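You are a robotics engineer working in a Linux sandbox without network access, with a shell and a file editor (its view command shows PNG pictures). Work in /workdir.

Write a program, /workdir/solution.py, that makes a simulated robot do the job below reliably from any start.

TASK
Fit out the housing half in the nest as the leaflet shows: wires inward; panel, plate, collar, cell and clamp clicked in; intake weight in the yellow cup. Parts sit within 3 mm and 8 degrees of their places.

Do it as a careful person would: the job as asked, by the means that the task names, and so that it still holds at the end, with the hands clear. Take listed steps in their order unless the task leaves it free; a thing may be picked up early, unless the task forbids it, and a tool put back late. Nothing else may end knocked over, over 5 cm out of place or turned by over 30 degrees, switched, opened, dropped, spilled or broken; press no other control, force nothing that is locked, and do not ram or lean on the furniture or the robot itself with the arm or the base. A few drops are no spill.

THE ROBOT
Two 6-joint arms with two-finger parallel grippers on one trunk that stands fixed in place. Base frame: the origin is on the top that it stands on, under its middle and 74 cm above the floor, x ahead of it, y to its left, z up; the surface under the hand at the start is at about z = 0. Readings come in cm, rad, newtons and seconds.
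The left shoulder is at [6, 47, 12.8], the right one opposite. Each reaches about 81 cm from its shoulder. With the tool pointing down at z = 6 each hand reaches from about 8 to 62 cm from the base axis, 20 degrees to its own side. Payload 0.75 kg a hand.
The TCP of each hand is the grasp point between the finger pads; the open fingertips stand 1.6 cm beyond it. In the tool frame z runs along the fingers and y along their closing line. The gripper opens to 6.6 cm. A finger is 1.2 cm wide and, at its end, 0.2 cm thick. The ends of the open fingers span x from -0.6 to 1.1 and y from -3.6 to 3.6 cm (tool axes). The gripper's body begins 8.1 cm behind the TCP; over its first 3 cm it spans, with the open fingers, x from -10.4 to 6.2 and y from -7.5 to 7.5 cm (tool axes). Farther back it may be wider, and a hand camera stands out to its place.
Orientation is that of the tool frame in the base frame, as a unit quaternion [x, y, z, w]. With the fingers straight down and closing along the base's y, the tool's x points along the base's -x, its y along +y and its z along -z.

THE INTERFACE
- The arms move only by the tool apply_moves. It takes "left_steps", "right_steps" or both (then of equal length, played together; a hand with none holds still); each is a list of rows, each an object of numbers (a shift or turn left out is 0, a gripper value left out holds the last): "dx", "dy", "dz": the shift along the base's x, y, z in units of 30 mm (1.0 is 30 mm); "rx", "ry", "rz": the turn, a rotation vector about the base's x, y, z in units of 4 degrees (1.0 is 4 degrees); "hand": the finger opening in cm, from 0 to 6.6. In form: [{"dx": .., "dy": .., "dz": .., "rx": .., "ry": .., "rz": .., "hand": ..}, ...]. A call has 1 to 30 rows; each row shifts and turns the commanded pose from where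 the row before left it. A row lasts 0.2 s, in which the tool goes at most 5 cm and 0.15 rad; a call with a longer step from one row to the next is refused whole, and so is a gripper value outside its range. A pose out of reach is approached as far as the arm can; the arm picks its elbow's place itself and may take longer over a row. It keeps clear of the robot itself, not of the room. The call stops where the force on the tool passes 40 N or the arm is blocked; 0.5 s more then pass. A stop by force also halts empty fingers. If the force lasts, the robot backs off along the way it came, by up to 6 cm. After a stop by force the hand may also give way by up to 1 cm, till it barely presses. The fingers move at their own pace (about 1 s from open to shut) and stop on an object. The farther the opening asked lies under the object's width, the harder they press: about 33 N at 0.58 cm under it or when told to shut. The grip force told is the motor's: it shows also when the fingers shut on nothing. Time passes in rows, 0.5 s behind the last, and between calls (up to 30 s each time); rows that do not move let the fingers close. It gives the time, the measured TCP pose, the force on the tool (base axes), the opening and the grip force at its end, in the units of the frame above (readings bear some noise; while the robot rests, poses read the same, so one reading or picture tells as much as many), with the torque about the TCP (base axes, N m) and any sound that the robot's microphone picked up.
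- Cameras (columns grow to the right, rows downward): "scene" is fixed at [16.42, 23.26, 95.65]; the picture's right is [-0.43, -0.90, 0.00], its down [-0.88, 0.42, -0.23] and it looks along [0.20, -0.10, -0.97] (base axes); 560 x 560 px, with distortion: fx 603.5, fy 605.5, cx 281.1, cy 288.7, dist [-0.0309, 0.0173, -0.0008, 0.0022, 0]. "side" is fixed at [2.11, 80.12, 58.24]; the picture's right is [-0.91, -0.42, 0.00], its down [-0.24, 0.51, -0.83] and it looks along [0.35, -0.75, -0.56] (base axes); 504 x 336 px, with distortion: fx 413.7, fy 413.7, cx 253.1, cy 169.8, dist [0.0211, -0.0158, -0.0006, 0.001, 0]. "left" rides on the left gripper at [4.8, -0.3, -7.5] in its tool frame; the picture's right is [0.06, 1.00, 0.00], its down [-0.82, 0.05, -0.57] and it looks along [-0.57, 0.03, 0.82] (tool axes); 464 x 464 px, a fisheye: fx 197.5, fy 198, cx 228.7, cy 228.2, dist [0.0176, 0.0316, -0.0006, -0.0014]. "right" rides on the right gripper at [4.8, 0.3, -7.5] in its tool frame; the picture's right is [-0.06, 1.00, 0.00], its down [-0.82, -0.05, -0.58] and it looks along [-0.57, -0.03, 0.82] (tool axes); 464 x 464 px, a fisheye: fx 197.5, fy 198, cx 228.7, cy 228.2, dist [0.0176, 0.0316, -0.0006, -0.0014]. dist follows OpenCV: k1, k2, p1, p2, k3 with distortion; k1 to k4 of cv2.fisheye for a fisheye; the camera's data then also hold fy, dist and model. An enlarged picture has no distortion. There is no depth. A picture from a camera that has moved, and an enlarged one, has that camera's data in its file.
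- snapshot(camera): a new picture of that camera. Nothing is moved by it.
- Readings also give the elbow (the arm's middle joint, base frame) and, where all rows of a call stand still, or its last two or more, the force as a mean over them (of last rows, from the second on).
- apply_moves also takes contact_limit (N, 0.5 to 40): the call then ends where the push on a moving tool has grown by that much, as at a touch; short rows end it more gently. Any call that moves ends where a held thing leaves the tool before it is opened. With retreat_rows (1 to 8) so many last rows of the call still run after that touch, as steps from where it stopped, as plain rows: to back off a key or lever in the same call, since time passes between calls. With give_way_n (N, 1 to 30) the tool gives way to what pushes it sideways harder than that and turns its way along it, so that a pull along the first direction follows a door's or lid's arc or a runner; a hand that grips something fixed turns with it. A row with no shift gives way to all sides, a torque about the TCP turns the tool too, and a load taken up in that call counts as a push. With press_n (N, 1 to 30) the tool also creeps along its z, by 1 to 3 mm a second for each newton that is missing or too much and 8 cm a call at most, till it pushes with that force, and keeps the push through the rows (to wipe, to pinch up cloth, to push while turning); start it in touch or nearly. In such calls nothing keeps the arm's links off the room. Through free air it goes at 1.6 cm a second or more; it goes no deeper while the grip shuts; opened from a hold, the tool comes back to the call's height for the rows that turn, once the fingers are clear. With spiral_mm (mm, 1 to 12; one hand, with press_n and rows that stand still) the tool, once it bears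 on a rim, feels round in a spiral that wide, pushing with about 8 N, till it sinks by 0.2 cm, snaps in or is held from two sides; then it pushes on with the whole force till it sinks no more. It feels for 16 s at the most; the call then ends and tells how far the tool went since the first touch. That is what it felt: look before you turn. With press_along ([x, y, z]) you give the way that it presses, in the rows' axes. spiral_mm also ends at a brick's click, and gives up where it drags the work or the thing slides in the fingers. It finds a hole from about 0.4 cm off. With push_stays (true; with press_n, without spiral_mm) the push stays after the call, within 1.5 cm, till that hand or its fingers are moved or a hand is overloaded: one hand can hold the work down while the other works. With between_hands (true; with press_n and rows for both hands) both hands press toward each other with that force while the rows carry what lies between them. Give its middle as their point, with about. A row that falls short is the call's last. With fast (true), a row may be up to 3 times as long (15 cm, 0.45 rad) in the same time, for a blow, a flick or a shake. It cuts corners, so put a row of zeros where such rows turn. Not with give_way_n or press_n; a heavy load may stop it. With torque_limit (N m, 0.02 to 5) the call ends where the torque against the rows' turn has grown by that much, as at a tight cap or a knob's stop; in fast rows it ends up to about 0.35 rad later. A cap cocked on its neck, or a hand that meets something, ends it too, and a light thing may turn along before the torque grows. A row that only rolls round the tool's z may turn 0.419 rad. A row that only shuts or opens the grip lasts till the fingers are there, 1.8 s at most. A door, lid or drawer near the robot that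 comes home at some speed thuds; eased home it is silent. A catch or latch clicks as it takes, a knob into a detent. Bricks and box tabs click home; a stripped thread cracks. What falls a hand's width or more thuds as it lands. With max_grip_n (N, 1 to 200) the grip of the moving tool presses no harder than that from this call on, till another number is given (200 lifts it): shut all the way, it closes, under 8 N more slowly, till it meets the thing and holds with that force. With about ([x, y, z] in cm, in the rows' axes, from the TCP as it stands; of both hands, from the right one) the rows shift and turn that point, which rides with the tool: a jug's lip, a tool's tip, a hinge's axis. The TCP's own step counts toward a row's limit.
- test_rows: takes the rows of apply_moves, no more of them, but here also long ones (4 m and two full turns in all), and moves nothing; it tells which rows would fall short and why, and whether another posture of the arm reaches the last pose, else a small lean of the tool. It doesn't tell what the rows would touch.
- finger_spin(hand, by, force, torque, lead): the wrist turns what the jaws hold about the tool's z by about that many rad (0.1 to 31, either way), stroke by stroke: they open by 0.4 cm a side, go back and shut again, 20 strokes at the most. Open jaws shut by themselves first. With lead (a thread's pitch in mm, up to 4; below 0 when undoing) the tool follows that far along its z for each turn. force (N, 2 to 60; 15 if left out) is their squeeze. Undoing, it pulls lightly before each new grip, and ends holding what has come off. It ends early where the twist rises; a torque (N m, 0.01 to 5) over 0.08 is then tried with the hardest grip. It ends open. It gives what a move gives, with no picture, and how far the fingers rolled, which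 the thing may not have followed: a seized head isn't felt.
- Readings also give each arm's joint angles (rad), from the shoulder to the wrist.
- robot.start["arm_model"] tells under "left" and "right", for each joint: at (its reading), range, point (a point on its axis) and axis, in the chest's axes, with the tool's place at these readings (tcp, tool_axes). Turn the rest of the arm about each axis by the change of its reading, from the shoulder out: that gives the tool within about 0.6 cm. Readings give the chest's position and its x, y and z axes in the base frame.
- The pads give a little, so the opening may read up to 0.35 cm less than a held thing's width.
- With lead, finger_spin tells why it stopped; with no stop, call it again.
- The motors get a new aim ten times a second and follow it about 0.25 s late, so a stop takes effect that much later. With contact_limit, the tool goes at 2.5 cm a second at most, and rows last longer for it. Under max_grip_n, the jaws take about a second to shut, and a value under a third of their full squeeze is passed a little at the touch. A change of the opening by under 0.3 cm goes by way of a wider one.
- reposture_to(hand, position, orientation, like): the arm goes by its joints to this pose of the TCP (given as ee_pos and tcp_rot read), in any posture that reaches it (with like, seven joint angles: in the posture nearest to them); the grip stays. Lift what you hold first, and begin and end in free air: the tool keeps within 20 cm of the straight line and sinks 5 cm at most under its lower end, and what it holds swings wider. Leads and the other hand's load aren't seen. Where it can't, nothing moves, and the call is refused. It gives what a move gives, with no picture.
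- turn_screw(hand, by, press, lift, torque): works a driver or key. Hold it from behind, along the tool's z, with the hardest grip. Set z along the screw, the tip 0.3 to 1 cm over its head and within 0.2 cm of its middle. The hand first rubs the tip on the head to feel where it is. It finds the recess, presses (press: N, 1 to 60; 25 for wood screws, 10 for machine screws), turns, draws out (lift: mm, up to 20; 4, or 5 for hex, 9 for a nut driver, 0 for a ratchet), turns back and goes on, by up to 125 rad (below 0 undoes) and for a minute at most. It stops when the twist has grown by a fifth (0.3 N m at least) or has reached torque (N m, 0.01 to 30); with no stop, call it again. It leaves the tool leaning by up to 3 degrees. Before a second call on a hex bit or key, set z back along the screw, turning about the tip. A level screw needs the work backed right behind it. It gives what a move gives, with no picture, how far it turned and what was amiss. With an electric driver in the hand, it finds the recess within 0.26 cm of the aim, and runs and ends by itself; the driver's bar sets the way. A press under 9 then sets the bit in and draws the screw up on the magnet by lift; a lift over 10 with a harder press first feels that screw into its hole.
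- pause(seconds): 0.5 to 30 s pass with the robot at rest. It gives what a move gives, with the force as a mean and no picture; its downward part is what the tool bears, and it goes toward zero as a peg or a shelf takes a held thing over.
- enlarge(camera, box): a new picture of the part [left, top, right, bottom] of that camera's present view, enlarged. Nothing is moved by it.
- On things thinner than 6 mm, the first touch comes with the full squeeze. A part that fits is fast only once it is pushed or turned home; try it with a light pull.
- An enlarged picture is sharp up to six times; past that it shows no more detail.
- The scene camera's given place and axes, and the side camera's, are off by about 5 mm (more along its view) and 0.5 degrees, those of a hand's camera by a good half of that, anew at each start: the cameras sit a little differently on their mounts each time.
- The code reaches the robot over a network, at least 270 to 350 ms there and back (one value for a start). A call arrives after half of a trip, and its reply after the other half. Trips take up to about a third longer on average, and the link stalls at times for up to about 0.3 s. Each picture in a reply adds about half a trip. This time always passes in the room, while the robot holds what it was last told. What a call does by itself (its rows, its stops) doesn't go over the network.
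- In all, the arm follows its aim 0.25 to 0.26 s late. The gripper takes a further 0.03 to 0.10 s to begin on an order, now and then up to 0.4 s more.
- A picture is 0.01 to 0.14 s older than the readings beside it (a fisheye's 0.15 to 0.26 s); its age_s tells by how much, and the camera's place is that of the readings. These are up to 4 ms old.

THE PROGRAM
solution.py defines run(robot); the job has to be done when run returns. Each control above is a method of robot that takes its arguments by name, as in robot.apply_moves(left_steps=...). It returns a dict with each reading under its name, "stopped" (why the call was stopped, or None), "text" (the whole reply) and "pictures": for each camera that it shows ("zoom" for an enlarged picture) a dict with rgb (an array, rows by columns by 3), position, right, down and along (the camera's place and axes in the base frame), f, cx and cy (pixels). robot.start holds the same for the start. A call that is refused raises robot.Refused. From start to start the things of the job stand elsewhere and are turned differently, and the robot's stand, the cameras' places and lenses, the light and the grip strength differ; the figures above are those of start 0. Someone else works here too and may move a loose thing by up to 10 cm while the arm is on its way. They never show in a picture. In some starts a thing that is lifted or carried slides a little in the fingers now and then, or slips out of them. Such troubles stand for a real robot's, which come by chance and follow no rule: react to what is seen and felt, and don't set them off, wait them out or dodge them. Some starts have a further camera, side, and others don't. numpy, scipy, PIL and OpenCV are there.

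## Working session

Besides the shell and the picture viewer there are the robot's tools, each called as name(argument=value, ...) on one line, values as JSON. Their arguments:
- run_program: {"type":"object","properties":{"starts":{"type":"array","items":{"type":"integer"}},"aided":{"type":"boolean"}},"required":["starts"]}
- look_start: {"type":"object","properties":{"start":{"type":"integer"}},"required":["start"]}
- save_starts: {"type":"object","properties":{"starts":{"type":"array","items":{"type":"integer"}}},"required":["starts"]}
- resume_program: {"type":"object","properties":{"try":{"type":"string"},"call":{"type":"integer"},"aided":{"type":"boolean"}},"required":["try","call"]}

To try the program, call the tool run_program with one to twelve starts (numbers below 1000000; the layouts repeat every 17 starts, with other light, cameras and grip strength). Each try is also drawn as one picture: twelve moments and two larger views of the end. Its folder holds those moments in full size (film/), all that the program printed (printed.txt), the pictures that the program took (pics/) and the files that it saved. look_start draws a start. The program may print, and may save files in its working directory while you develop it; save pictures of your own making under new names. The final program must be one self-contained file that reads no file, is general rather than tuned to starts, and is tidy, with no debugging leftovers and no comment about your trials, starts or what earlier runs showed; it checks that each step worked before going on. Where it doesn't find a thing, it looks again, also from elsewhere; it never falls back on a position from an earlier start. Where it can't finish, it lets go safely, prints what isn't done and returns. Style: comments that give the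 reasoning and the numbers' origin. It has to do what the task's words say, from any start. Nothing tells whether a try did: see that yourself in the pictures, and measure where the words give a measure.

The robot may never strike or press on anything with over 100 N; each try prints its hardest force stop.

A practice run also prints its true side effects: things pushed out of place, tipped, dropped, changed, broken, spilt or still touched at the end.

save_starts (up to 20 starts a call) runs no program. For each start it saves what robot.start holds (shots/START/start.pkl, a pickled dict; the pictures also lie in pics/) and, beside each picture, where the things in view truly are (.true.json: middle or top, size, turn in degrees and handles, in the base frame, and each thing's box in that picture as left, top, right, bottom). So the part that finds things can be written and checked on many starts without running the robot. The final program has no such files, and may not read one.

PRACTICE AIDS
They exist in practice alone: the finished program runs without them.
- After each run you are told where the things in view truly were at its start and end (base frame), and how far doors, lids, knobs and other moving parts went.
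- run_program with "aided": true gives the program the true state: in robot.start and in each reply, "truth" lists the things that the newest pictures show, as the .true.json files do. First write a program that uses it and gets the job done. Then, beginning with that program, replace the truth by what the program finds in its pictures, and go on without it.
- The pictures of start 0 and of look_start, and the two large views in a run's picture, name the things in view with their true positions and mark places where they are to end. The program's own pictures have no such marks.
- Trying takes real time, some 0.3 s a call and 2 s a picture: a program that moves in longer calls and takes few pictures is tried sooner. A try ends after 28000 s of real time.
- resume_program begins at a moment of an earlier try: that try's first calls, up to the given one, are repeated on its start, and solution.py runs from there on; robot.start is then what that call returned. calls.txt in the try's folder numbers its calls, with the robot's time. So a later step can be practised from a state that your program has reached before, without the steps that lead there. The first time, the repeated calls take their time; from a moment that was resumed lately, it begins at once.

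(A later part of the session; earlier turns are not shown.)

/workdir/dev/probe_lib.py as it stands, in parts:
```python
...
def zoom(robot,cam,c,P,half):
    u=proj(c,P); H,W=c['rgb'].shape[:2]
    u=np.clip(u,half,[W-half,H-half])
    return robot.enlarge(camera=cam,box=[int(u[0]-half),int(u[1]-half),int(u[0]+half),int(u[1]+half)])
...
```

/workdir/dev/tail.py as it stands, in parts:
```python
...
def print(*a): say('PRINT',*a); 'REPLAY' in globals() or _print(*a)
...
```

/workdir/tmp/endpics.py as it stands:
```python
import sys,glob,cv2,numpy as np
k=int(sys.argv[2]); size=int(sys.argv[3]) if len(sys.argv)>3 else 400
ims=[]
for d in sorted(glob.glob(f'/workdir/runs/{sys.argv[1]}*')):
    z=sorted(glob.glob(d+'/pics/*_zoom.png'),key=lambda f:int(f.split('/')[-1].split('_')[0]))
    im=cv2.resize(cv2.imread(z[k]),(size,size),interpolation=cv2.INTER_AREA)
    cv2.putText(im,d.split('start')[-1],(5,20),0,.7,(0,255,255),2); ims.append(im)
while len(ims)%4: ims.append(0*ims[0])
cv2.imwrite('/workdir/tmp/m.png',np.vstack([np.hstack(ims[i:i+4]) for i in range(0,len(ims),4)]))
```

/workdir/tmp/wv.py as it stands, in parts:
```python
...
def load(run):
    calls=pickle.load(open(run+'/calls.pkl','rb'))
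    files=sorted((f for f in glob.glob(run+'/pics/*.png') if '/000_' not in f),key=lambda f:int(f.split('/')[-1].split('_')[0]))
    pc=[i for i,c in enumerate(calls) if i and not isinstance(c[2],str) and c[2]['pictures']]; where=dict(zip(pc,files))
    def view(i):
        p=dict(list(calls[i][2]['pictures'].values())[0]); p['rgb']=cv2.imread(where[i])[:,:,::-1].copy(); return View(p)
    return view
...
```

run_program(starts=[336,337,338,339,340,341,342,343,344,345])

```text
start 336: the program ran to its end; ended at 743 s after 285 calls; force stops 0; side effects: none; picture: runs/073_start336/film.png
truly, at the start (base frame, cm): bare housing half middle [36.8, 34.8, 0.8], turned -73.0 degrees; leaded pump middle [46.7, 9.7, 3.0], turned -90.0 degrees; piped intake weight middle [40.7, -3.6, 1.7], turned 90.0 degrees; leaded switch panel middle [46.7, 19.4, 3.0], turned -90.0 degrees; leaded lamp plate middle [46.7, 0.5, 3.0], turned -90.0 degrees; leaded battery cell middle [41.7, 13.8, 2.5], turned -180.0 degrees; piped bottle collar middle [44.3, 4.2, 3.0], turned -90.0 degrees; pump clamp middle [19.9, 29.7, 1.3], turned -108.0 degrees; crank case middle [35.5, -13.5, 3.6], turned -90.0 degrees; short intake tube middle [41.2, 1.4, 2.0]; diaphragm holder middle [27.0, -16.5, 0.7], turned -90.0 degrees; large motor middle [44.0, -13.5, 3.2], turned -90.0 degrees; short feed tube middle [46.9, 5.0, 3.3]; wobble plate middle [37.0, -21.5, 0.9], turned -90.0 degrees; black cell wire middle [43.6, 11.7, 1.7]; red cell wire middle [43.4, 12.2, 1.7]
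truly, at the end (base frame, cm): bare housing half middle [29.5, 10.1, 2.0], turned -90.0 degrees; leaded pump middle [35.5, 9.8, 3.0], turned -90.0 degrees; piped intake weight middle [29.5, -3.7, 1.7], turned 91.0 degrees; leaded switch panel middle [35.6, 19.4, 3.0], turned -90.0 degrees; leaded lamp plate middle [35.4, 0.5, 3.0], turned -91.0 degrees; leaded battery cell middle [25.7, 18.3, 2.5], turned -90.0 degrees; piped bottle collar middle [33.0, 4.2, 3.0], turned -89.0 degrees; pump clamp middle [35.5, 11.3, 3.4], turned -90.0 degrees; diaphragm holder middle [27.0, -16.5, 0.7], turned -90.0 degrees; wobble plate middle [37.0, -21.5, 0.9], turned -90.0 degrees; crank case middle [35.5, -13.5, 3.6], turned -90.0 degrees; brass cam middle [45.0, -21.5, 0.6], turned -90.0 degrees; valve plate middle [44.5, -43.5, 0.6], turned -90.0 degrees; large motor middle [44.0, -13.5, 3.2], turned -90.0 degrees; pump head middle [44.5, -52.5, 1.2], turned -90.0 degrees; short intake tube middle [30.0, 1.4, 2.0]
seat_collar: stopped in row 1 (left hand): the held thing left the tool; the commanded pose is now the measured one
seat_clamp: the clamp did not click in
Done.

start 337: the program ran to its end; ended at 648 s after 236 calls; force stops 0; side effects: none; picture: runs/073_start337/film.png
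truly, at the start (base frame, cm): bare housing half middle [28.9, 38.4, 0.8], turned -103.0 degrees; leaded pump middle [46.7, 9.7, 3.0], turned -90.0 degrees; piped intake weight middle [40.7, -3.6, 1.7], turned 90.0 degrees; leaded switch panel middle [46.7, 19.4, 3.0], turned -90.0 degrees; leaded lamp plate middle [46.7, 0.5, 3.0], turned -90.0 degrees; leaded battery cell middle [41.7, 13.8, 2.5], turned -180.0 degrees; piped bottle collar middle [44.3, 4.2, 3.0], turned -90.0 degrees; pump clamp middle [23.8, 33.2, 1.3], turned -104.0 degrees; crank case middle [35.5, -13.5, 3.6], turned -90.0 degrees; short intake tube middle [41.2, 1.4, 2.0]; large motor middle [44.0, -13.5, 3.2], turned -90.0 degrees; diaphragm holder middle [27.0, -16.5, 0.7], turned -90.0 degrees; short feed tube middle [46.9, 5.0, 3.3]; wobble plate middle [37.0, -21.5, 0.9], turned -90.0 degrees; black cell wire middle [43.6, 11.7, 1.7]; red cell wire middle [43.4, 12.2, 1.7]
truly, at the end (base frame, cm): bare housing half middle [29.7, 10.0, 2.0], turned -90.0 degrees; leaded pump middle [35.7, 9.8, 3.0], turned -90.0 degrees; piped intake weight middle [29.6, -3.7, 1.7], turned 89.0 degrees; leaded switch panel middle [35.7, 19.4, 3.0], turned -89.0 degrees; leaded lamp plate middle [35.7, 0.5, 3.0], turned -90.0 degrees; leaded battery cell middle [25.8, 18.2, 2.6], turned -90.0 degrees; piped bottle collar middle [33.2, 4.2, 3.0], turned -89.0 degrees; pump clamp middle [35.7, 11.3, 3.4], turned -90.0 degrees; diaphragm holder middle [27.0, -16.5, 0.7], turned -90.0 degrees; wobble plate middle [37.0, -21.5, 0.9], turned -90.0 degrees; crank case middle [35.5, -13.5, 3.6], turned -90.0 degrees; brass cam middle [45.0, -21.5, 0.6], turned -90.0 degrees; large motor middle [44.0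, -13.5, 3.2], turned -90.0 degrees; short intake tube middle [30.2, 1.4, 2.1]
Done.

start 338: the program ran to its end; ended at 623 s after 233 calls; force stops 0; side effects: none; picture: runs/073_start338/film.png
truly, at the start (base frame, cm): bare housing half middle [37.8, 35.0, 0.8], turned -70.0 degrees; leaded pump middle [46.7, 9.7, 3.0], turned -90.0 degrees; piped intake weight middle [40.7, -3.6, 1.7], turned 90.0 degrees; leaded switch panel middle [46.7, 19.4, 3.0], turned -90.0 degrees; leaded lamp plate middle [46.7, 0.5, 3.0], turned -90.0 degrees; leaded battery cell middle [41.7, 13.8, 2.5], turned -180.0 degrees; piped bottle collar middle [44.3, 4.2, 3.0], turned -90.0 degrees; pump clamp middle [16.0, 30.5, 1.3], turned -87.0 degrees; short intake tube middle [41.2, 1.4, 2.0]; crank case middle [35.5, -13.5, 3.6], turned -90.0 degrees; large motor middle [44.0, -13.5, 3.2], turned -90.0 degrees; short feed tube middle [46.9, 5.0, 3.3]; diaphragm holder middle [27.0, -16.5, 0.7], turned -90.0 degrees; wobble plate middle [37.0, -21.5, 0.9], turned -90.0 degrees; black cell wire middle [43.6, 11.7, 1.7]; red cell wire middle [43.4, 12.2, 1.7]
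truly, at the end (base frame, cm): bare housing half middle [29.5, 10.1, 2.0], turned -91.0 degrees; leaded pump middle [35.5, 9.8, 3.0], turned -91.0 degrees; piped intake weight middle [29.5, -3.6, 1.7], turned 91.0 degrees; leaded switch panel middle [35.6, 19.4, 3.0], turned -91.0 degrees; leaded lamp plate middle [35.3, 0.5, 3.0], turned -90.0 degrees; leaded battery cell middle [25.6, 18.4, 2.6], turned -91.0 degrees; piped bottle collar middle [32.9, 4.3, 3.0], turned -90.0 degrees; pump clamp middle [35.5, 11.4, 3.4], turned -90.0 degrees; diaphragm holder middle [27.0, -16.5, 0.7], turned -90.0 degrees; wobble plate middle [37.0, -21.5, 0.9], turned -90.0 degrees; crank case middle [35.5, -13.5, 3.6], turned -90.0 degrees; brass cam middle [45.0, -21.5, 0.6], turned -90.0 degrees; valve plate middle [44.5, -43.5, 0.6], turned -90.0 degrees; large motor middle [44.0, -13.5, 3.2], turned -90.0 degrees; pump head middle [44.5, -52.5, 1.2], turned -90.0 degrees; short intake tube middle [30.0, 1.5, 2.0]
Done.

start 339: the program ran to its end; ended at 638 s after 232 calls; force stops 0; side effects: none; picture: runs/073_start339/film.png
truly, at the start (base frame, cm): bare housing half middle [39.5, 35.4, 0.8], turned -109.0 degrees; leaded pump middle [46.7, 9.7, 3.0], turned -90.0 degrees; piped intake weight middle [40.7, -3.6, 1.7], turned 90.0 degrees; leaded switch panel middle [46.7, 19.4, 3.0], turned -90.0 degrees; leaded lamp plate middle [46.7, 0.5, 3.0], turned -90.0 degrees; leaded battery cell middle [41.7, 13.8, 2.5], turned -180.0 degrees; piped bottle collar middle [44.3, 4.2, 3.0], turned -90.0 degrees; pump clamp middle [23.4, 32.5, 1.3], turned -86.0 degrees; crank case middle [35.5, -13.5, 3.6], turned -90.0 degrees; large motor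 middle [44.0, -13.5, 3.2], turned -90.0 degrees; diaphragm holder middle [27.0, -16.5, 0.7], turned -90.0 degrees; short intake tube middle [41.2, 1.4, 2.0]; wobble plate middle [37.0, -21.5, 0.9], turned -90.0 degrees; short feed tube middle [46.9, 5.0, 3.3]; black motor wire middle [48.7, 16.5, 2.2]; red motor wire middle [49.8, 16.6, 2.0]
truly, at the end (base frame, cm): bare housing half middle [29.6, 9.9, 2.0], turned -90.0 degrees; leaded pump middle [35.5, 9.7, 3.0], turned -90.0 degrees; piped intake weight middle [29.5, -3.7, 1.7], turned 90.0 degrees; leaded switch panel middle [35.6, 19.3, 3.0], turned -90.0 degrees; leaded lamp plate middle [35.5, 0.4, 3.0], turned -90.0 degrees; leaded battery cell middle [25.7, 18.2, 2.6], turned -90.0 degrees; piped bottle collar middle [33.1, 4.1, 3.0], turned -89.0 degrees; pump clamp middle [35.5, 11.2, 3.4], turned -90.0 degrees; diaphragm holder middle [27.0, -16.5, 0.7], turned -90.0 degrees; wobble plate middle [37.0, -21.5, 0.9], turned -90.0 degrees; crank case middle [35.5, -13.5, 3.6], turned -90.0 degrees; brass cam middle [45.0, -21.5, 0.6], turned -90.0 degrees; large motor middle [44.0, -13.5, 3.2], turned -90.0 degrees; valve plate middle [44.5, -43.5, 0.6], turned -90.0 degrees; short intake tube middle [30.1, 1.3, 2.0]; pump head middle [44.5, -52.5, 1.2], turned -90.0 degrees
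Done.

start 340: the program ran to its end; ended at 623 s after 232 calls; force stops 0; side effects: none; picture: runs/073_start340/film.png
truly, at the start (base frame, cm): bare housing half middle [39.3, 32.5, 0.8], turned -82.0 degrees; leaded pump middle [46.7, 9.7, 3.0], turned -90.0 degrees; piped intake weight middle [40.7, -3.6, 1.7], turned 90.0 degrees; leaded switch panel middle [46.7, 19.4, 3.0], turned -90.0 degrees; leaded lamp plate middle [46.7, 0.5, 3.0], turned -90.0 degrees; leaded battery cell middle [41.7, 13.8, 2.5], turned -180.0 degrees; piped bottle collar middle [44.3, 4.2, 3.0], turned -90.0 degrees; pump clamp middle [19.4, 30.8, 1.3], turned -78.0 degrees; short intake tube middle [41.2, 1.4, 2.0]; crank case middle [35.5, -13.5, 3.6], turned -90.0 degrees; large motor middle [44.0, -13.5, 3.2], turned -90.0 degrees; short feed tube middle [46.9, 5.0, 3.3]; diaphragm holder middle [27.0, -16.5, 0.7], turned -90.0 degrees; wobble plate middle [37.0, -21.5, 0.9], turned -90.0 degrees; black cell wire middle [43.6, 11.7, 1.7]; red cell wire middle [43.4, 12.2, 1.7]
truly, at the end (base frame, cm): bare housing half middle [29.5, 10.1, 2.0], turned -90.0 degrees; leaded pump middle [35.5, 9.8, 3.0], turned -90.0 degrees; piped intake weight middle [29.6, -3.6, 1.7], turned 91.0 degrees; leaded switch panel middle [35.5, 19.4, 3.0], turned -90.0 degrees; leaded lamp plate middle [35.4, 0.5, 3.0], turned -90.0 degrees; leaded battery cell middle [25.6, 18.3, 2.5], turned -90.0 degrees; piped bottle collar middle [33.0, 4.3, 3.0], turned -89.0 degrees; pump clamp middle [35.5, 11.4, 3.4], turned -90.0 degrees; diaphragm holder middle [27.0, -16.5, 0.7], turned -90.0 degrees; wobble plate middle [37.0, -21.5, 0.9], turned -90.0 degrees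; crank case middle [35.5, -13.5, 3.6], turned -90.0 degrees; brass cam middle [45.0, -21.5, 0.6], turned -90.0 degrees; large motor middle [44.0, -13.5, 3.2], turned -90.0 degrees; short intake tube middle [30.0, 1.4, 2.0]
Done.

start 341: the program ran to its end; ended at 1362 s after 578 calls; force stops 0; side effects: none; picture: runs/073_start341/film.png
truly, at the start (base frame, cm): bare housing half middle [28.1, 35.5, 0.8], turned -84.0 degrees; leaded pump middle [46.7, 9.7, 3.0], turned -90.0 degrees; piped intake weight middle [40.7, -3.6, 1.7], turned 90.0 degrees; leaded switch panel middle [46.7, 19.4, 3.0], turned -90.0 degrees; leaded lamp plate middle [46.7, 0.5, 3.0], turned -90.0 degrees; leaded battery cell middle [41.7, 13.8, 2.5], turned -180.0 degrees; piped bottle collar middle [44.3, 4.2, 3.0], turned -90.0 degrees; pump clamp middle [26.8, 30.6, 1.3], turned -67.0 degrees; short intake tube middle [41.2, 1.4, 2.0]; crank case middle [35.5, -13.5, 3.6], turned -90.0 degrees; large motor middle [44.0, -13.5, 3.2], turned -90.0 degrees; short feed tube middle [46.9, 5.0, 3.3]; diaphragm holder middle [27.0, -16.5, 0.7], turned -90.0 degrees; black cell wire middle [43.6, 11.7, 1.7]; red cell wire middle [43.4, 12.2, 1.7]; wobble plate middle [37.0, -21.5, 0.9], turned -90.0 degrees
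truly, at the end (base frame, cm): bare housing half middle [29.5, 10.1, 2.0], turned -90.0 degrees; leaded pump middle [35.5, 9.8, 3.0], turned -91.0 degrees; piped intake weight middle [29.6, -3.8, 1.7], turned 91.0 degrees; leaded switch panel middle [35.6, 19.4, 3.0], turned -90.0 degrees; leaded lamp plate middle [35.4, 0.5, 3.0], turned -89.0 degrees; leaded battery cell middle [25.6, 18.3, 2.6], turned -91.0 degrees; piped bottle collar middle [32.9, 4.2, 3.0], turned -88.0 degrees; pump clamp middle [35.5, 11.3, 3.4], turned -91.0 degrees; diaphragm holder middle [27.0, -16.5, 0.7], turned -90.0 degrees; wobble plate middle [37.0, -21.5, 0.9], turned -90.0 degrees; crank case middle [35.5, -13.5, 3.6], turned -90.0 degrees; brass cam middle [45.0, -21.5, 0.6], turned -90.0 degrees; valve plate middle [44.5, -43.5, 0.6], turned -90.0 degrees; large motor middle [44.0, -13.5, 3.2], turned -90.0 degrees; pump head middle [44.5, -52.5, 1.2], turned -90.0 degrees; short intake tube middle [30.0, 1.3, 2.0]
seat_collar: the pump is not in sight
seat_collar: the pump is not in sight
seat_collar: the pump is not in sight
seat_collar: the pump is not in sight
seat_collar: the pump is not in sight
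seat_collar: the pump is not in sight
seat_collar: the pump is not in sight
seat_collar: the pump is not in sight
seat_collar: the pump is not in sight
Not done: collar

start 342: the program ran to its end; ended at 582 s after 225 calls; force stops 0; side effects: none; picture: runs/073_start342/film.png
truly, at the start (base frame, cm): bare housing half middle [40.2, 36.0, 0.8], turned -92.0 degrees; leaded pump middle [46.7, 9.7, 3.0], turned -90.0 degrees; piped intake weight middle [40.7, -3.6, 1.7], turned 90.0 degrees; leaded switch panel middle [46.7, 19.4, 3.0], turned -90.0 degrees; leaded lamp plate middle [46.7, 0.5, 3.0], turned -90.0 degrees; leaded battery cell middle [41.7, 13.8, 2.5], turned -180.0 degrees; piped bottle collar middle [44.3, 4.2, 3.0], turned -90.0 degrees; pump clamp middle [25.4, 33.0, 1.3], turned -85.0 degrees; short intake tube middle [41.2, 1.4, 2.0]; crank case middle [35.5, -13.5, 3.6], turned -90.0 degrees; large motor middle [44.0, -13.5, 3.2], turned -90.0 degrees; short feed tube middle [46.9, 5.0, 3.3]; diaphragm holder middle [27.0, -16.5, 0.7], turned -90.0 degrees; black cell wire middle [43.6, 11.7, 1.7]; red cell wire middle [43.4, 12.2, 1.7]; wobble plate middle [37.0, -21.5, 0.9], turned -90.0 degrees
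truly, at the end (base frame, cm): bare housing half middle [29.5, 10.1, 2.0], turned -91.0 degrees; leaded pump middle [35.5, 9.9, 3.0], turned -91.0 degrees; piped intake weight middle [29.5, -3.6, 1.7], turned 90.0 degrees; leaded switch panel middle [35.6, 19.4, 3.0], turned -90.0 degrees; leaded lamp plate middle [35.4, 0.5, 3.0], turned -90.0 degrees; leaded battery cell middle [25.7, 18.4, 2.6], turned -90.0 degrees; piped bottle collar middle [33.0, 4.3, 3.0], turned -89.0 degrees; pump clamp middle [35.5, 11.4, 3.4], turned -91.0 degrees; diaphragm holder middle [27.0, -16.5, 0.7], turned -90.0 degrees; wobble plate middle [37.0, -21.5, 0.9], turned -90.0 degrees; crank case middle [35.5, -13.5, 3.6], turned -90.0 degrees; brass cam middle [45.0, -21.5, 0.6], turned -90.0 degrees; valve plate middle [44.5, -43.5, 0.6], turned -90.0 degrees; large motor middle [44.0, -13.5, 3.2], turned -90.0 degrees; pump head middle [44.5, -52.5, 1.2], turned -90.0 degrees; short intake tube middle [30.0, 1.5, 2.0]
Done.

start 343: the program ran to its end; ended at 731 s after 263 calls; force stops 0; side effects: none; picture: runs/073_start343/film.png
truly, at the start (base frame, cm): bare housing half middle [35.5, 35.7, 0.8], turned -95.0 degrees; leaded pump middle [46.7, 9.7, 3.0], turned -90.0 degrees; piped intake weight middle [40.7, -3.6, 1.7], turned 90.0 degrees; leaded switch panel middle [46.7, 19.4, 3.0], turned -90.0 degrees; leaded lamp plate middle [46.7, 0.5, 3.0], turned -90.0 degrees; leaded battery cell middle [41.7, 13.8, 2.5], turned -180.0 degrees; piped bottle collar middle [44.3, 4.2, 3.0], turned -90.0 degrees; pump clamp middle [14.9, 25.1, 1.3], turned -107.0 degrees; crank case middle [35.5, -13.5, 3.6], turned -90.0 degrees; diaphragm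 holder middle [27.0, -16.5, 0.7], turned -90.0 degrees; short intake tube middle [41.2, 1.4, 2.0]; large motor middle [44.0, -13.5, 3.2], turned -90.0 degrees; black motor wire middle [48.7, 16.5, 2.2]; short feed tube middle [46.9, 5.0, 3.3]; wobble plate middle [37.0, -21.5, 0.9], turned -90.0 degrees; red cell wire middle [43.4, 12.2, 1.7]
truly, at the end (base frame, cm): bare housing half middle [29.5, 10.0, 2.0], turned -89.0 degrees; leaded pump middle [35.5, 9.8, 3.0], turned -89.0 degrees; piped intake weight middle [29.7, -3.7, 1.7], turned 91.0 degrees; leaded switch panel middle [35.4, 19.4, 3.0], turned -89.0 degrees; leaded lamp plate middle [35.6, 0.5, 3.0], turned -89.0 degrees; leaded battery cell middle [25.5, 18.2, 2.5], turned -89.0 degrees; piped bottle collar middle [33.1, 4.2, 3.0], turned -88.0 degrees; pump clamp middle [35.5, 11.3, 3.4], turned -89.0 degrees; diaphragm holder middle [27.0, -16.5, 0.7], turned -90.0 degrees; wobble plate middle [37.0, -21.5, 0.9], turned -90.0 degrees; crank case middle [35.5, -13.5, 3.6], turned -90.0 degrees; valve plate middle [44.5, -43.5, 0.6], turned -90.0 degrees; brass cam middle [45.0, -21.5, 0.6], turned -90.0 degrees; large motor middle [44.0, -13.5, 3.2], turned -90.0 degrees; pump head middle [44.5, -52.5, 1.2], turned -90.0 degrees
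Done.

start 344: the program ran to its end; ended at 695 s after 264 calls; force stops 0; side effects: none; picture: runs/073_start344/film.png
truly, at the start (base frame, cm): bare housing half middle [28.2, 35.2, 0.8], turned -101.0 degrees; leaded pump middle [46.7, 9.7, 3.0], turned -90.0 degrees; piped intake weight middle [40.7, -3.6, 1.7], turned 90.0 degrees; leaded switch panel middle [46.7, 19.4, 3.0], turned -90.0 degrees; leaded lamp plate middle [46.7, 0.5, 3.0], turned -90.0 degrees; leaded battery cell middle [41.7, 13.8, 2.5], turned -180.0 degrees; piped bottle collar middle [44.3, 4.2, 3.0], turned -90.0 degrees; pump clamp middle [13.1, 17.2, 1.3], turned -115.0 degrees; crank case middle [35.5, -13.5, 3.6], turned -90.0 degrees; diaphragm holder middle [27.0, -16.5, 0.7], turned -90.0 degrees; red cell wire middle [43.4, 12.2, 1.7]; short intake tube middle [41.2, 1.4, 2.0]; black cell wire middle [43.6, 11.7, 1.7]; black motor wire middle [48.7, 16.5, 2.2]; red motor wire middle [49.8, 16.6, 2.0]; large motor middle [44.0, -13.5, 3.2], turned -90.0 degrees
truly, at the end (base frame, cm): bare housing half middle [29.6, 10.1, 2.0], turned -90.0 degrees; leaded pump middle [35.6, 9.8, 3.0], turned -90.0 degrees; piped intake weight middle [29.7, -3.7, 1.7], turned 90.0 degrees; leaded switch panel middle [35.5, 19.4, 3.0], turned -89.0 degrees; leaded lamp plate middle [35.6, 0.6, 3.0], turned -89.0 degrees; leaded battery cell middle [25.6, 18.3, 2.6], turned -89.0 degrees; piped bottle collar middle [33.2, 4.3, 3.0], turned -88.0 degrees; pump clamp middle [35.6, 11.4, 3.4], turned -89.0 degrees; diaphragm holder middle [27.0, -16.5, 0.7], turned -90.0 degrees; wobble plate middle [37.0, -21.5, 0.9], turned -90.0 degrees; crank case middle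 [35.5, -13.5, 3.6], turned -90.0 degrees; brass cam middle [45.0, -21.5, 0.6], turned -90.0 degrees; valve plate middle [44.5, -43.5, 0.6], turned -90.0 degrees; large motor middle [44.0, -13.5, 3.2], turned -90.0 degrees; pump head middle [44.5, -52.5, 1.2], turned -90.0 degrees; short intake tube middle [30.2, 1.4, 2.0]
Done.

start 345: the program ran to its end; ended at 701 s after 271 calls; force stops 0; side effects: none; picture: runs/073_start345/film.png
truly, at the start (base frame, cm): bare housing half middle [29.1, 35.5, 0.8], turned -101.0 degrees; leaded pump middle [46.7, 9.7, 3.0], turned -90.0 degrees; piped intake weight middle [40.7, -3.6, 1.7], turned 90.0 degrees; leaded switch panel middle [46.7, 19.4, 3.0], turned -90.0 degrees; leaded lamp plate middle [46.7, 0.5, 3.0], turned -90.0 degrees; leaded battery cell middle [41.7, 13.8, 2.5], turned -180.0 degrees; piped bottle collar middle [44.3, 4.2, 3.0], turned -90.0 degrees; pump clamp middle [15.7, 26.9, 1.3], turned -66.0 degrees; red cell wire middle [43.4, 12.2, 1.7]; black cell wire middle [43.6, 11.7, 1.7]; black motor wire middle [48.7, 16.5, 2.2]; crank case middle [35.5, -13.5, 3.6], turned -90.0 degrees; diaphragm holder middle [27.0, -16.5, 0.7], turned -90.0 degrees; red motor wire middle [49.8, 16.6, 2.0]; short intake tube middle [41.2, 1.4, 2.0]; large motor middle [44.0, -13.5, 3.2], turned -90.0 degrees
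truly, at the end (base frame, cm): bare housing half middle [29.5, 10.0, 2.0], turned -90.0 degrees; leaded pump middle [35.5, 9.8, 3.0], turned -90.0 degrees; piped intake weight middle [29.5, -3.7, 1.7], turned 90.0 degrees; leaded switch panel middle [35.5, 19.4, 3.0], turned -89.0 degrees; leaded lamp plate middle [35.5, 0.5, 3.0], turned -90.0 degrees; leaded battery cell middle [25.6, 18.3, 2.5], turned -90.0 degrees; piped bottle collar middle [33.1, 4.2, 3.0], turned -88.0 degrees; pump clamp middle [35.5, 11.4, 3.4], turned -90.0 degrees; diaphragm holder middle [27.0, -16.5, 0.7], turned -90.0 degrees; wobble plate middle [37.0, -21.5, 0.9], turned -90.0 degrees; crank case middle [35.5, -13.5, 3.6], turned -90.0 degrees; brass cam middle [45.0, -21.5, 0.6], turned -90.0 degrees; large motor middle [44.0, -13.5, 3.2], turned -90.0 degrees; short intake tube middle [30.1, 1.4, 2.0]
seat_clamp: the clamp is not where it should be
Done.
```

```bash
cd /workdir && cp solution.py tmp/solution_073.py && cp -r src src_v14; timeout 60 python3 tmp/endpics.py 073 -1 400; grep -n -i "click\|thud\|sound" runs/073_start341/calls.txt | cut -c1-260 | head -30; wc -l runs/073_start341/calls.txt; sed -n 1,5p runs/073_start341/calls.txt | cut -c1-300
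```

```text
578 runs/073_start341/calls.txt
1 2.9 s apply_moves
2 7.2 s apply_moves
3 7.5 s snapshot
4 8.3 s snapshot
5 15.8 s apply_moves
```

```bash
cd /workdir && (timeout 200 python3 tmp/meas.py 073 > tmp/meas073.txt 2>&1 &) ; grep -n "def seat_collar" -B45 -A75 src/g_job.py | cut -d- -f2-; sed -n '/^def attempt/,$p' src/g_job.py
```

```text
        usual, heights = USUAL['housing'], relief({'nest': np.eye(4)})
        grips = [usual.grip @ shift(along, 0, -up) for along in (0, -1.3, 1.3, 2.6) for up in (0, .25, .5)]
        free = [grip for grip in grips if all(room(heights, self.poses['housing'] @ grip, gap) > 0 for gap in (1.5, 3, 4))]
        return usual._replace(grip=(free + grips)[0])

    def seat_housing(self):
        """A push can drive the light housing up the stops' chamfers, so this is done again after each part."""
        arm = self.left
        if not arm.held:
            if 'housing' not in self.poses:
                self.find('housing')
            near = distance(self.poses['housing'], PLACES['housing']) < 1.5
            if near and self.check_housing():
                return
            self.pick(arm, 'housing', self.housing_hold(), (4, 2.5) if near else (8, 2.5), 2.5)
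        cm, degrees = apart(arm.pose @ arm.in_hand, PLACES['housing'])
        if cm < 1 and degrees < 4:
            self.carry([arm], .6, [.6], [.4])
            self.bring([arm], (.3,))
        else:
            self.carry([arm], 4.5, [4.5], [3])
            self.bring([arm], (2.2, 1.5), .15)
        arm.move(self.over(arm, 0), speed=3, wobble=1)
        self.let_go(arm, 2)
        self.poses['housing'] = self.last['housing']
        if not self.check_housing():
            raise Trouble('the housing does not sit in the nest')

    def seat(self, name, clear, way, heights, looks=(2.2,), onward=()):
        """Fetch a part, carry it along a way, lower it by these heights, and click it in. The way clears the housing's
        rim and what is fitted; the last height leaves the part just over its catches. A white part's way ends
        outside the housing, over the brown board, where a slide in the fingers shows; from there it goes `onward`."""
        arm = self.left
        if name not in self.inside:
            self.fetch(arm, name, looks)
            self.carry([arm], clear, *way)
            if onward:
                self.see(arm, name)
                arm.move(*(self.over(arm, *point) for point in onward), speed=6, wobble=1.3)
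            self.bring([arm], heights)
            self.click(arm)

    def seat_cell(self):
        self.seat('cell', 4, ([4], [2.5]), (1.6, .8))

207:    def seat_collar(self):
        """A short tube ties the collar to the pump, so a hand takes each and they travel together."""
        left, right = self.arms
        if 'collar' not in self.inside:
            if not (left.held and right.held):
                self.put_back()
                self.present('pump')
                self.last['collar'] = self.poses['pump'] @ inv(CRADLES['pump']) @ CRADLES['collar']
                self.present('collar')
                self.fetch(left, 'pump')
                # The right hand comes in from its own side; as near to this point as it reaches will do.
                with suppress(OutOfReach):
                    right.move(shift(0, -14, 11) @ CRADLES['collar'] @ USUAL['collar'].grip, speed=15)
                self.pick(right, 'collar', USUAL['collar'])
            self.forget('weight')
            self.carry(self.arms, 5, [5], [2.8])
            self.bring(self.arms, (1.8, .9))
            self.click(right)
        if right.pose[1, 3] > -20:
            right.move(shift(0, -10, 8) @ right.pose)
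        self.park(right)

    def lies(self, pose, name, cm):
        """Whether a pose is so near to a thing's place. Of the 3 mm and 8 degrees allowed, some is kept for the look."""
        return (np.array(apart(pose, self.place(name))) < [cm, 6]).all()

    def lay(self, name, limits, gap):
        """A part that does not click is looked at, and lifted into its place again till it lies near enough to it.
        Each look has its own limit (cm)."""
        arm = self.left
        for cm in limits:
            if name not in self.poses or self.look(arm, name)[name] < SEEN:
                self.forget(name)
                self.find(name)
            pose = self.poses[name]
            if name == 'weight':
                # Round, so any side may count as the top. On the board it lies as high as in the cup.
                self.poses[name] = pose @ turn('y', np.degrees(np.arctan2(pose[2, 0], pose[2, 2])))
                if pose[2, 3] < PLACES[name][2, 3] + .35:
                    self.expect(name, levelled(self.poses[name], PLACES[name][2, 3]))
            if self.lies(self.poses[name], name, cm):
                return self.park(self.right)
            arm = self.shift_part(name, [(0, self.place(name))], gap)
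            self.expect(name, self.place(name))
        raise Trouble(f'the {name} does not lie in its place')

    def seat_pump(self):
        """The fingers don't fit into the pump's box, so it is let go 6 mm over its bed."""
        arm = self.left
        if 'pump' not in self.inside:
            if arm.held:
                self.bring([arm], (.6,))
                self.let_go(arm)
                self.expect('pump', self.place('pump'))
            self.lay('pump', [.28] * 4, .6)
            self.forget('pump')
            self.inside.add('pump')

    def seat_clamp(self):
        self.seat('clamp', 6, ([6], [3.2]), (2.2, 1), looks=(6, 2.5))

    def seat_weight(self):
        """The weight hangs on the collar's stiff tube, which carries it over the cup. So it is only lifted if it has
        come down beside its place. The tube may spring it back, so the limit grows to just under the inspection's."""
        arm = self.left
        self.expect('weight', PLACES['weight'])
        arm.move(shift(z=2) @ arm.pose, shift(z=4) @ PLACES['weight'] @ USUAL['weight'].grip, wobble=1.3, gap=4)
        self.lay('weight', (.2, .22, .24, .24), .1)

    def seat_panel(self):
        """The lamp's wires lie behind the pump's cradle and would catch on its horns. The panel rises as the cell's
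        wires slacken, and goes 2.5 cm too far, so that they are drawn over the horns and come down by the housing.
        The cell's wires have 11 cm to spare, which would fall across the slot; so the panel comes down over the pump,
        6 cm farther in, and lays them there."""
        inward = [9, 0, -6], [4.2, 0, -6], [3.5, 0, -2]
        self.seat('panel', 3.2, ([7, 7], [9, 2], [7, -2.5, 2]), (1, .5), onward=(*inward, [2]))
def attempt(job, step):
    """Whether a step got done, at the first go or after recovering from its mishaps."""
    for job.again in range(ATTEMPTS):
        try:
            if job.again:
                job.recover()
            step(job)
            return True
        except (Trouble, job.robot.Refused) as trouble:
            print(f'{step.__name__}: {trouble}')
    return False


def work(job):
    """Whether the job got done and passed its inspection. What fails that is done anew, three times at the most."""
    if attempt(job, Job.begin):
        for _ in range(4):
            while job.undone:
                if not all(attempt(job, step) for step in STEPS[job.undone[0]]):
                    return False
                job.undone.pop(0)
            if not attempt(job, Job.inspect):
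                return False
            if not job.undone:
                return True
    return False


def run(robot):
    job, done = Job(robot), False
    try:
        done = work(job)
    finally:
        attempt(job, Job.finish)
        print('Done.' if done else 'Not done: ' + ', '.join(job.undone or ['the last inspection']))
```

View /workdir/tmp/m.png

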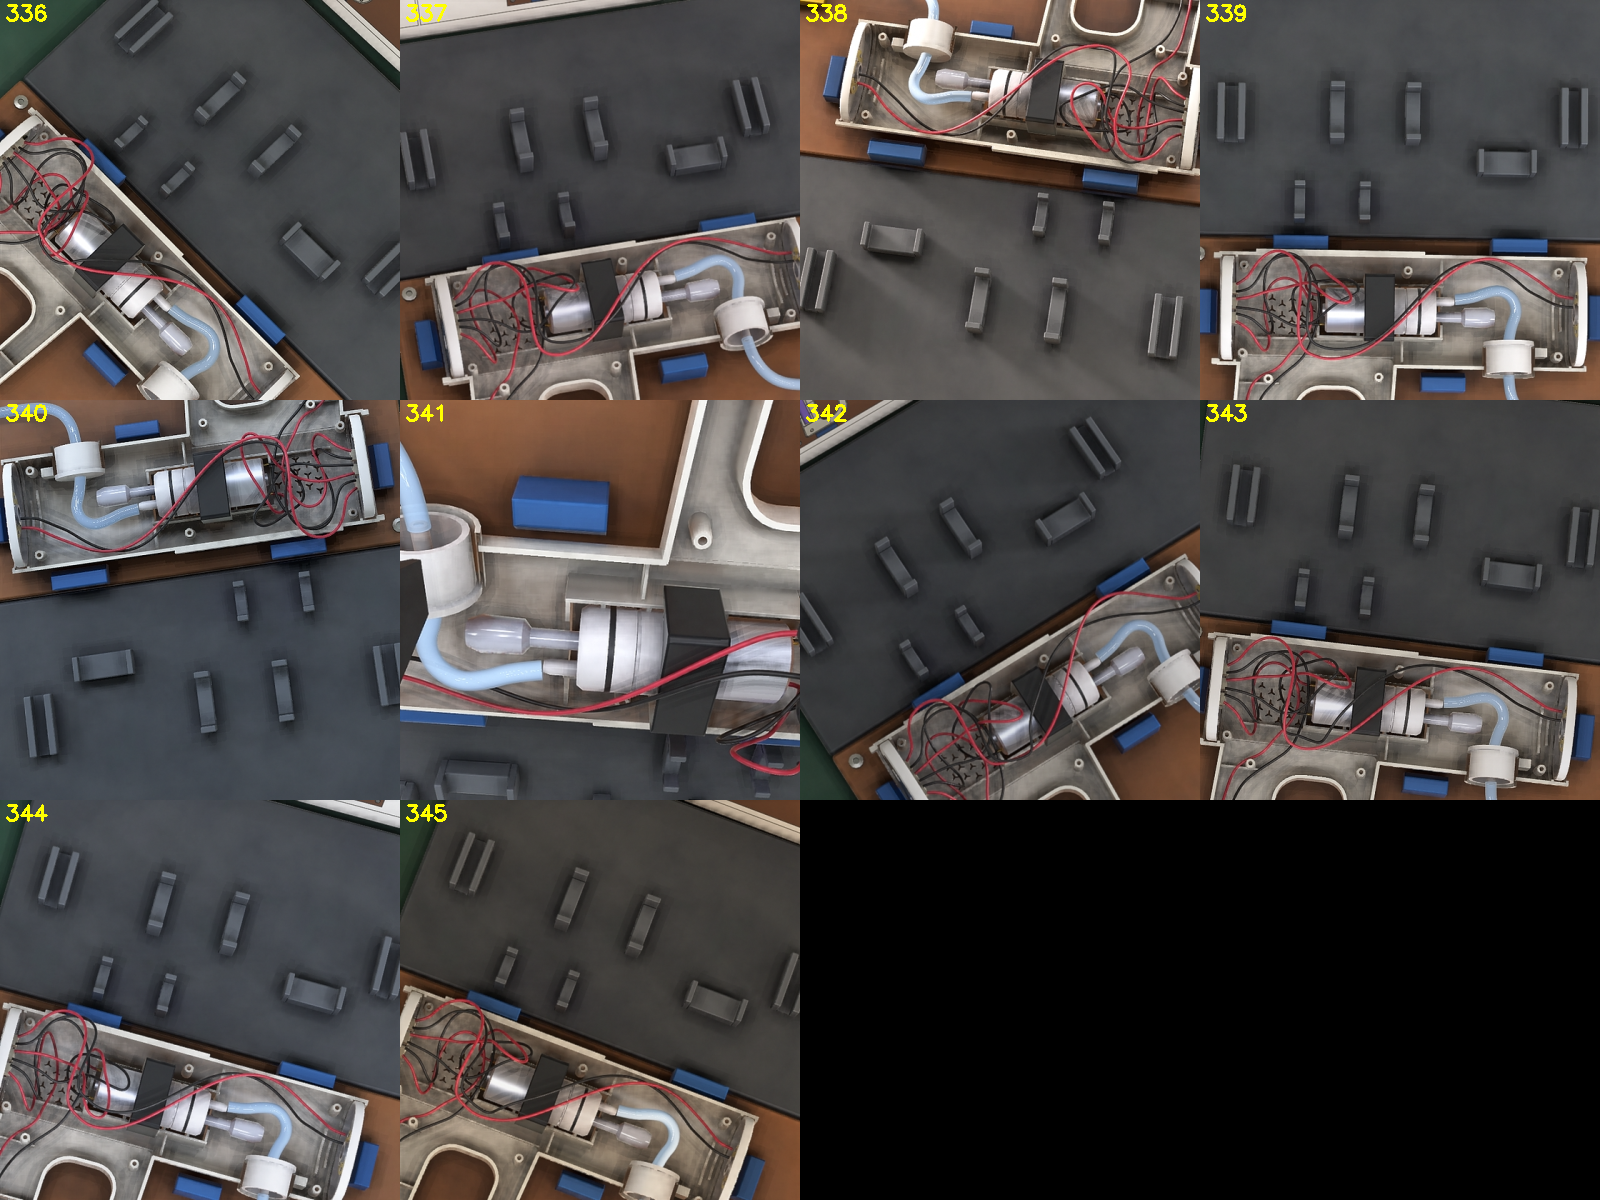

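```bash
cd /workdir; cat tmp/meas073.txt; cat tmp/meas.py; grep -n "def survey" -A32 src/*.py | cut -d- -f3-; grep -n "^SEEN" src/*.py; ls runs/073_start341/pics | wc -l; python3 - <<'E'
import glob,json
for f in sorted(glob.glob('/workdir/runs/073_start341/pics/*.json')):
    if 'true' in f: continue
    j=json.load(open(f))
    if j['position'][2]>60: print(f[-16:],round(j['f']),end='; ')
E
sed -n 215,262p runs/073_start341/calls.txt | tr '\n' ';'
```

```text
336 0.98 housing 0.5mm/0 cell 1.7mm/0 pump 1.2mm/0 collar 0.4mm/1 clamp 0.5mm/0 weight 0.8mm/0 panel 1.2mm/0 plate 0.5mm/2
337 0.93 housing 1.8mm/0 cell 2.2mm/0 pump 2.1mm/0 collar 1.9mm/1 clamp 1.7mm/0 weight 1.0mm/1 panel 1.9mm/1 plate 2.1mm/0
338 0.80 housing 0.9mm/1 cell 1.8mm/1 pump 1.5mm/1 collar 1.1mm/0 clamp 0.7mm/0 weight 0.5mm/1 panel 0.9mm/1 plate 1.7mm/0
339 0.96 housing 0.8mm/0 cell 1.1mm/0 pump 0.9mm/0 collar 0.8mm/1 clamp 0.8mm/0 weight 0.9mm/0 panel 1.0mm/0 plate 0.5mm/0
340 0.85 housing 0.6mm/0 cell 0.9mm/0 pump 0.9mm/0 collar 0.2mm/1 clamp 0.4mm/0 weight 1.2mm/1 panel 0.6mm/0 plate 0.6mm/0
341 0.90 housing 0.7mm/0 cell 1.6mm/0 pump 1.1mm/1 collar 0.6mm/0 clamp 0.6mm/0 weight 0.0mm/0 panel 1.3mm/0 plate 0.4mm/0
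342 0.97 housing 0.7mm/1 cell 2.0mm/0 pump 2.3mm/1 collar 0.9mm/0 clamp 0.7mm/1 weight 0.8mm/0 panel 1.3mm/0 plate 1.3mm/0
343 0.97 housing 0.3mm/1 cell 1.2mm/0 pump 0.9mm/1 collar 1.0mm/1 clamp 0.1mm/1 weight 1.9mm/0 panel 0.8mm/1 plate 1.2mm/1
344 0.92 housing 1.1mm/0 cell 0.7mm/0 pump 1.9mm/0 collar 0.8mm/1 clamp 0.8mm/0 weight 2.0mm/0 panel 1.1mm/2 plate 1.4mm/1
345 0.92 housing 0.5mm/0 cell 0.4mm/0 pump 1.2mm/0 collar 0.2mm/1 clamp 0.4mm/0 weight 0.4mm/0 panel 0.5mm/1 plate 0.6mm/0
import sys,glob,json; sys.path.insert(0,'/workdir/dev')
from lib import *
np.set_printoptions(precision=2,suppress=True,linewidth=200)
def V(f):
    p=json.load(open(f[:-4]+'.json')); p['rgb']=cv2.imread(f)[:,:,::-1].copy(); return View(p)
for d in sorted(glob.glob(f'/workdir/runs/{sys.argv[1]}*')):
    key=lambda f:int(f.split('/')[-1].split('_')[0])
    w=V(sorted(glob.glob(d+'/pics/*scene.png'),key=key)[1])
    seen,share=fit_best([w],'nest',[shift(35.5,10,3)],spread_of([1,1,.7],[.5,.5,3]),(2,1.2,.6,.3,.2))
    vs=[V(f) for f in sorted(glob.glob(d+'/pics/*zoom.png'),key=key)[-4:-1]]
    for v in vs: v.pose=inv(seen)@w.told
    poses=dict(PLACES,nest=np.eye(4)); ins=[n for n in PLACES if n not in('housing','weight')]
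    fr=[Freedom([n],shift(*poses[n][:3,3]),spread_of([.05,.05,.01],[.3,.3,1])) for n in ins]
    fr+=[Freedom(ns,shift(*poses[ns[0]][:3,3]),spread_of([.15,.15,.01],[.1,.1,2])) for ns in(['housing',*ins],['weight'])]
    fr.append(Freedom(list(poses),np.eye(4),spread_of([.05,.05,.01],.05)))
    m=fit(vs,poses,fr,(.4,.3,.2,.12,.08))
    print(d[-3:],f'{share:.2f}',' '.join('%s %.1fmm/%.0f'%((n,)+tuple(np.array(apart(inv(m.poses['nest'])@m.poses[n],PLACES[n]))*[10,1])) for n in PLACES))
src/e_look.py:321:    def survey(self):
        """Measure all that rests once more, with the scene camera. Returns each thing's pose and share."""
        for arm in self.arms:
            self.park(arm)
        views = [self.scene(np.array([x, y, 0]), 8.5) for x, y in ((-2, -9), (0, 5), (-9, 5))]
        poses = self.resting()
        # From straight above, heights do not show. What has clicked in can only move with the housing.
        freedoms = [Freedom(names, shift(*poses[names[0]][:3, 3]), spread_of([.15, .15, .01], [.1, .1, 2]))
                    for names in (['housing', *self.inside], ['weight'])]
        freedoms.append(Freedom(list(poses), np.eye(4), spread_of([.05, .05, .01], .05)))
        match = fit(views, poses, freedoms, (.4, .3, .2, .12, .08))
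        return {name: (inv(match.poses['nest']) @ match.poses[name], match.shares[name]) for name in poses}

    def wires_out(self):
        """Whether a wire hangs out toward the tray. Seen aslant, a loop that stands over the rim seems to be 7 mm
        past it, so only what is farther out counts."""
        for arm in self.arms:
            self.park(arm)
        view = self.scene(np.array([6, 0, 0]), 11)

        def patch(tint, xs, ys, z):
            plan = np.stack(np.broadcast_arrays(np.arange(*xs, .025)[None], np.arange(*ys, .04)[:, None], z), -1)
            return sample(view.channel(tint, .7), view.project(plan))

        # A red wire has 45 grey levels of its tint or more, the tray next to none.
        red = patch('red', (4, 14), (-8, 8), 0)
        # On its way out the lamp's black wire crosses the top of a blue stop, and leaves a fifth of the blue there.
        blue = patch('blue', (4, 4.06), (-7.8, -5.2), -.54)
        # On the tray it is a streak a tenth darker or lighter than what lies 1.5 mm to either side; grain and shadows
        # make a thirtieth.
        light = -patch('dark', (4.6, 9.3), (2.6, 3.7), BOARD)
        middle = light[:, 6:-6]
        streak = np.abs(np.median([light[:, :-12], middle, light[:, 12:]], 0) - middle).max(1)
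src/e_look.py:5:SEEN = .45  # a thing that is there shows 0.6 of its edges or more; chance lines up 0.4 at the most
522
s/000_scene.json 558; cs/000_side.json 448; s/004_scene.json 558; s/005_scene.json 558; s/160_scene.json 558; cs/161_zoom.json 3397; cs/287_zoom.json 2358; cs/302_zoom.json 2358; cs/303_zoom.json 2358; cs/304_zoom.json 3103; cs/305_zoom.json 3058; cs/306_zoom.json 3121; cs/307_zoom.json 2358; s/308_scene.json 558; cs/309_zoom.json 2291; cs/310_zoom.json 3382; cs/321_zoom.json 3382; cs/333_zoom.json 3385; s/344_scene.json 558; cs/345_zoom.json 2291; cs/346_zoom.json 3382; cs/357_zoom.json 3382; cs/369_zoom.json 3385; s/380_scene.json 558; cs/381_zoom.json 2291; cs/382_zoom.json 3382; cs/393_zoom.json 3382; cs/405_zoom.json 3385; s/416_scene.json 558; cs/417_zoom.json 2291; cs/418_zoom.json 3382; cs/429_zoom.json 3382; cs/441_zoom.json 3385; s/452_scene.json 558; cs/453_zoom.json 2291; cs/454_zoom.json 3382; cs/465_zoom.json 3382; cs/477_zoom.json 3385; s/488_scene.json 558; cs/489_zoom.json 2291; cs/490_zoom.json 3382; cs/501_zoom.json 3382; cs/512_zoom.json 3385; s/524_scene.json 558; cs/525_zoom.json 2291; cs/526_zoom.json 3382; cs/537_zoom.json 3382; cs/548_zoom.json 3385; s/560_scene.json 558; cs/561_zoom.json 2291; cs/562_zoom.json 3382; cs/573_zoom.json 3382; cs/584_zoom.json 3385; s/596_scene.json 558; cs/597_zoom.json 2291; cs/598_zoom.json 3382; cs/609_zoom.json 3382; cs/620_zoom.json 3385; 215 559.7 s apply_moves;216 561.1 s apply_moves;217 562.9 s apply_moves;218 569.8 s apply_moves;219 570.8 s apply_moves;220 571.1 s snapshot;221 571.8 s enlarge;222 577.0 s apply_moves;223 577.3 s snapshot;224 578.0 s enlarge;225 583.4 s apply_moves;226 584.8 s apply_moves;227 586.4 s apply_moves;228 592.9 s apply_moves;229 593.1 s snapshot;230 594.1 s enlarge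;231 600.3 s apply_moves;232 600.6 s snapshot;233 601.3 s enlarge;234 606.6 s apply_moves;235 606.9 s snapshot;236 607.5 s enlarge;237 612.6 s apply_moves;238 617.2 s apply_moves;239 620.9 s apply_moves;240 622.3 s apply_moves;241 624.1 s apply_moves;242 625.6 s apply_moves;243 631.1 s apply_moves;244 631.4 s enlarge;245 638.4 s apply_moves;246 641.8 s apply_moves;247 642.1 s snapshot;248 645.4 s apply_moves;249 647.0 s apply_moves;250 652.2 s apply_moves;251 655.8 s apply_moves;252 657.6 s apply_moves;253 662.3 s apply_moves;254 663.9 s apply_moves;255 665.7 s apply_moves;256 667.1 s apply_moves;257 672.4 s apply_moves;258 672.7 s enlarge;259 673.2 s enlarge;260 673.7 s enlarge;261 674.1 s enlarge;262 674.6 s enlarge;
```

View /workdir/runs/073_start341/film.png

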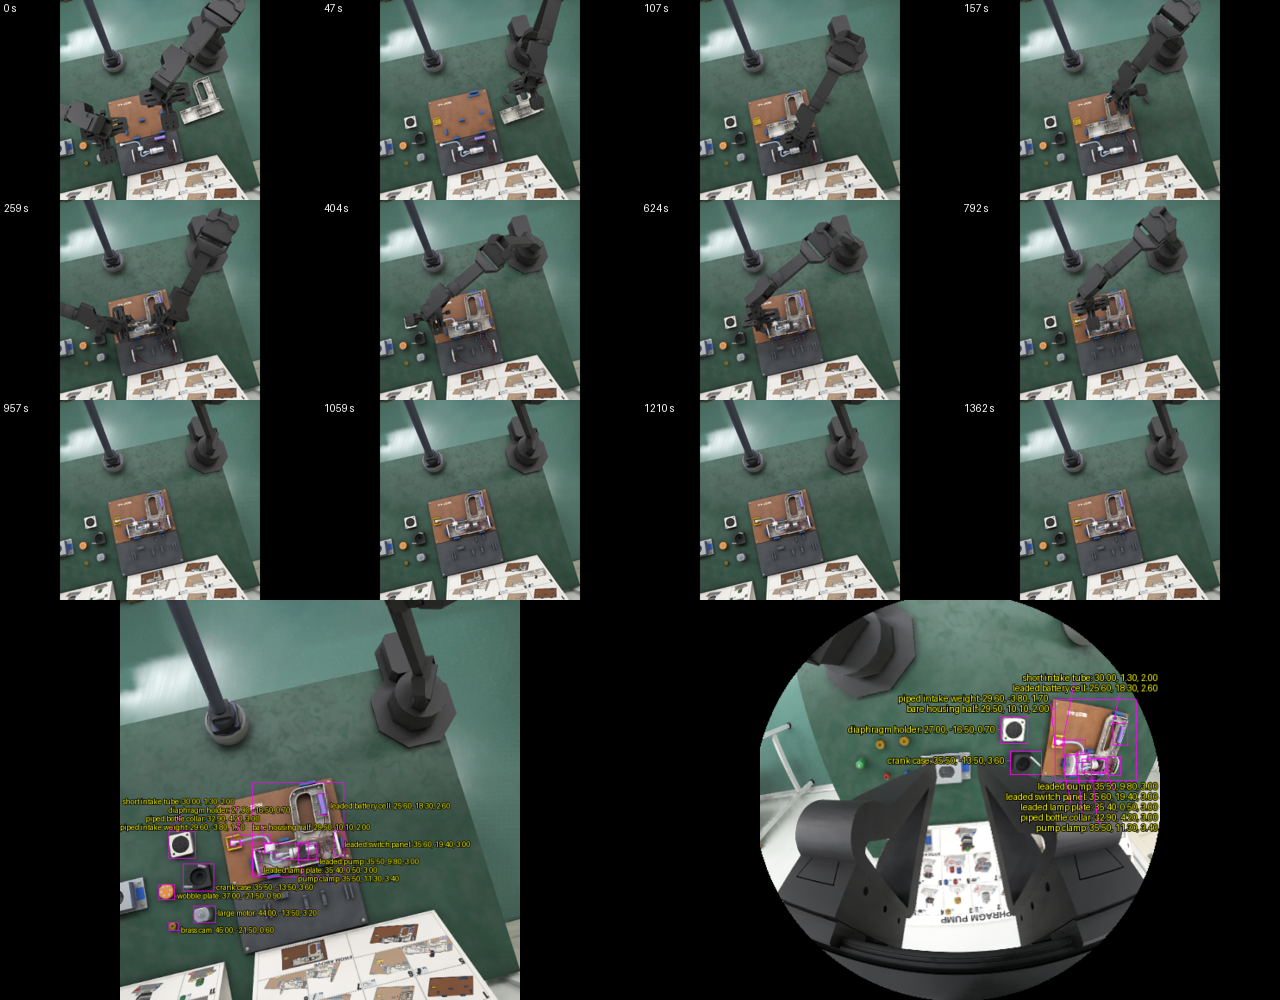

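```bash
cd /workdir && timeout 40 python3 - <<'E'
import cv2,glob,numpy as np
key=lambda f:int(f.split('/')[-1].split('_')[0])
T=[]
def add(f,l):
    i=cv2.resize(cv2.imread(f),(400,400),interpolation=cv2.INTER_AREA); cv2.putText(i,l,(4,22),0,.7,(0,255,255),2); T.append(i)
for d in sorted(glob.glob('runs/073*')):
    if d.endswith('341'): continue
    add(sorted(glob.glob(d+'/pics/*zoom.png'),key=key)[-4],d[-3:])
for n in (304,306,307): add(f'runs/073_start341/pics/{n}_zoom.png',f'341/{n}')
cv2.imwrite('tmp/final073.png',np.vstack([np.hstack(T[i:i+4]) for i in (0,4,8)]))
E
cmp solution.py tmp/solution_073.py && echo same; grep -n -i "open(\|imwrite\|truth\|pickle\|trial" solution.py
```

```text
same
```

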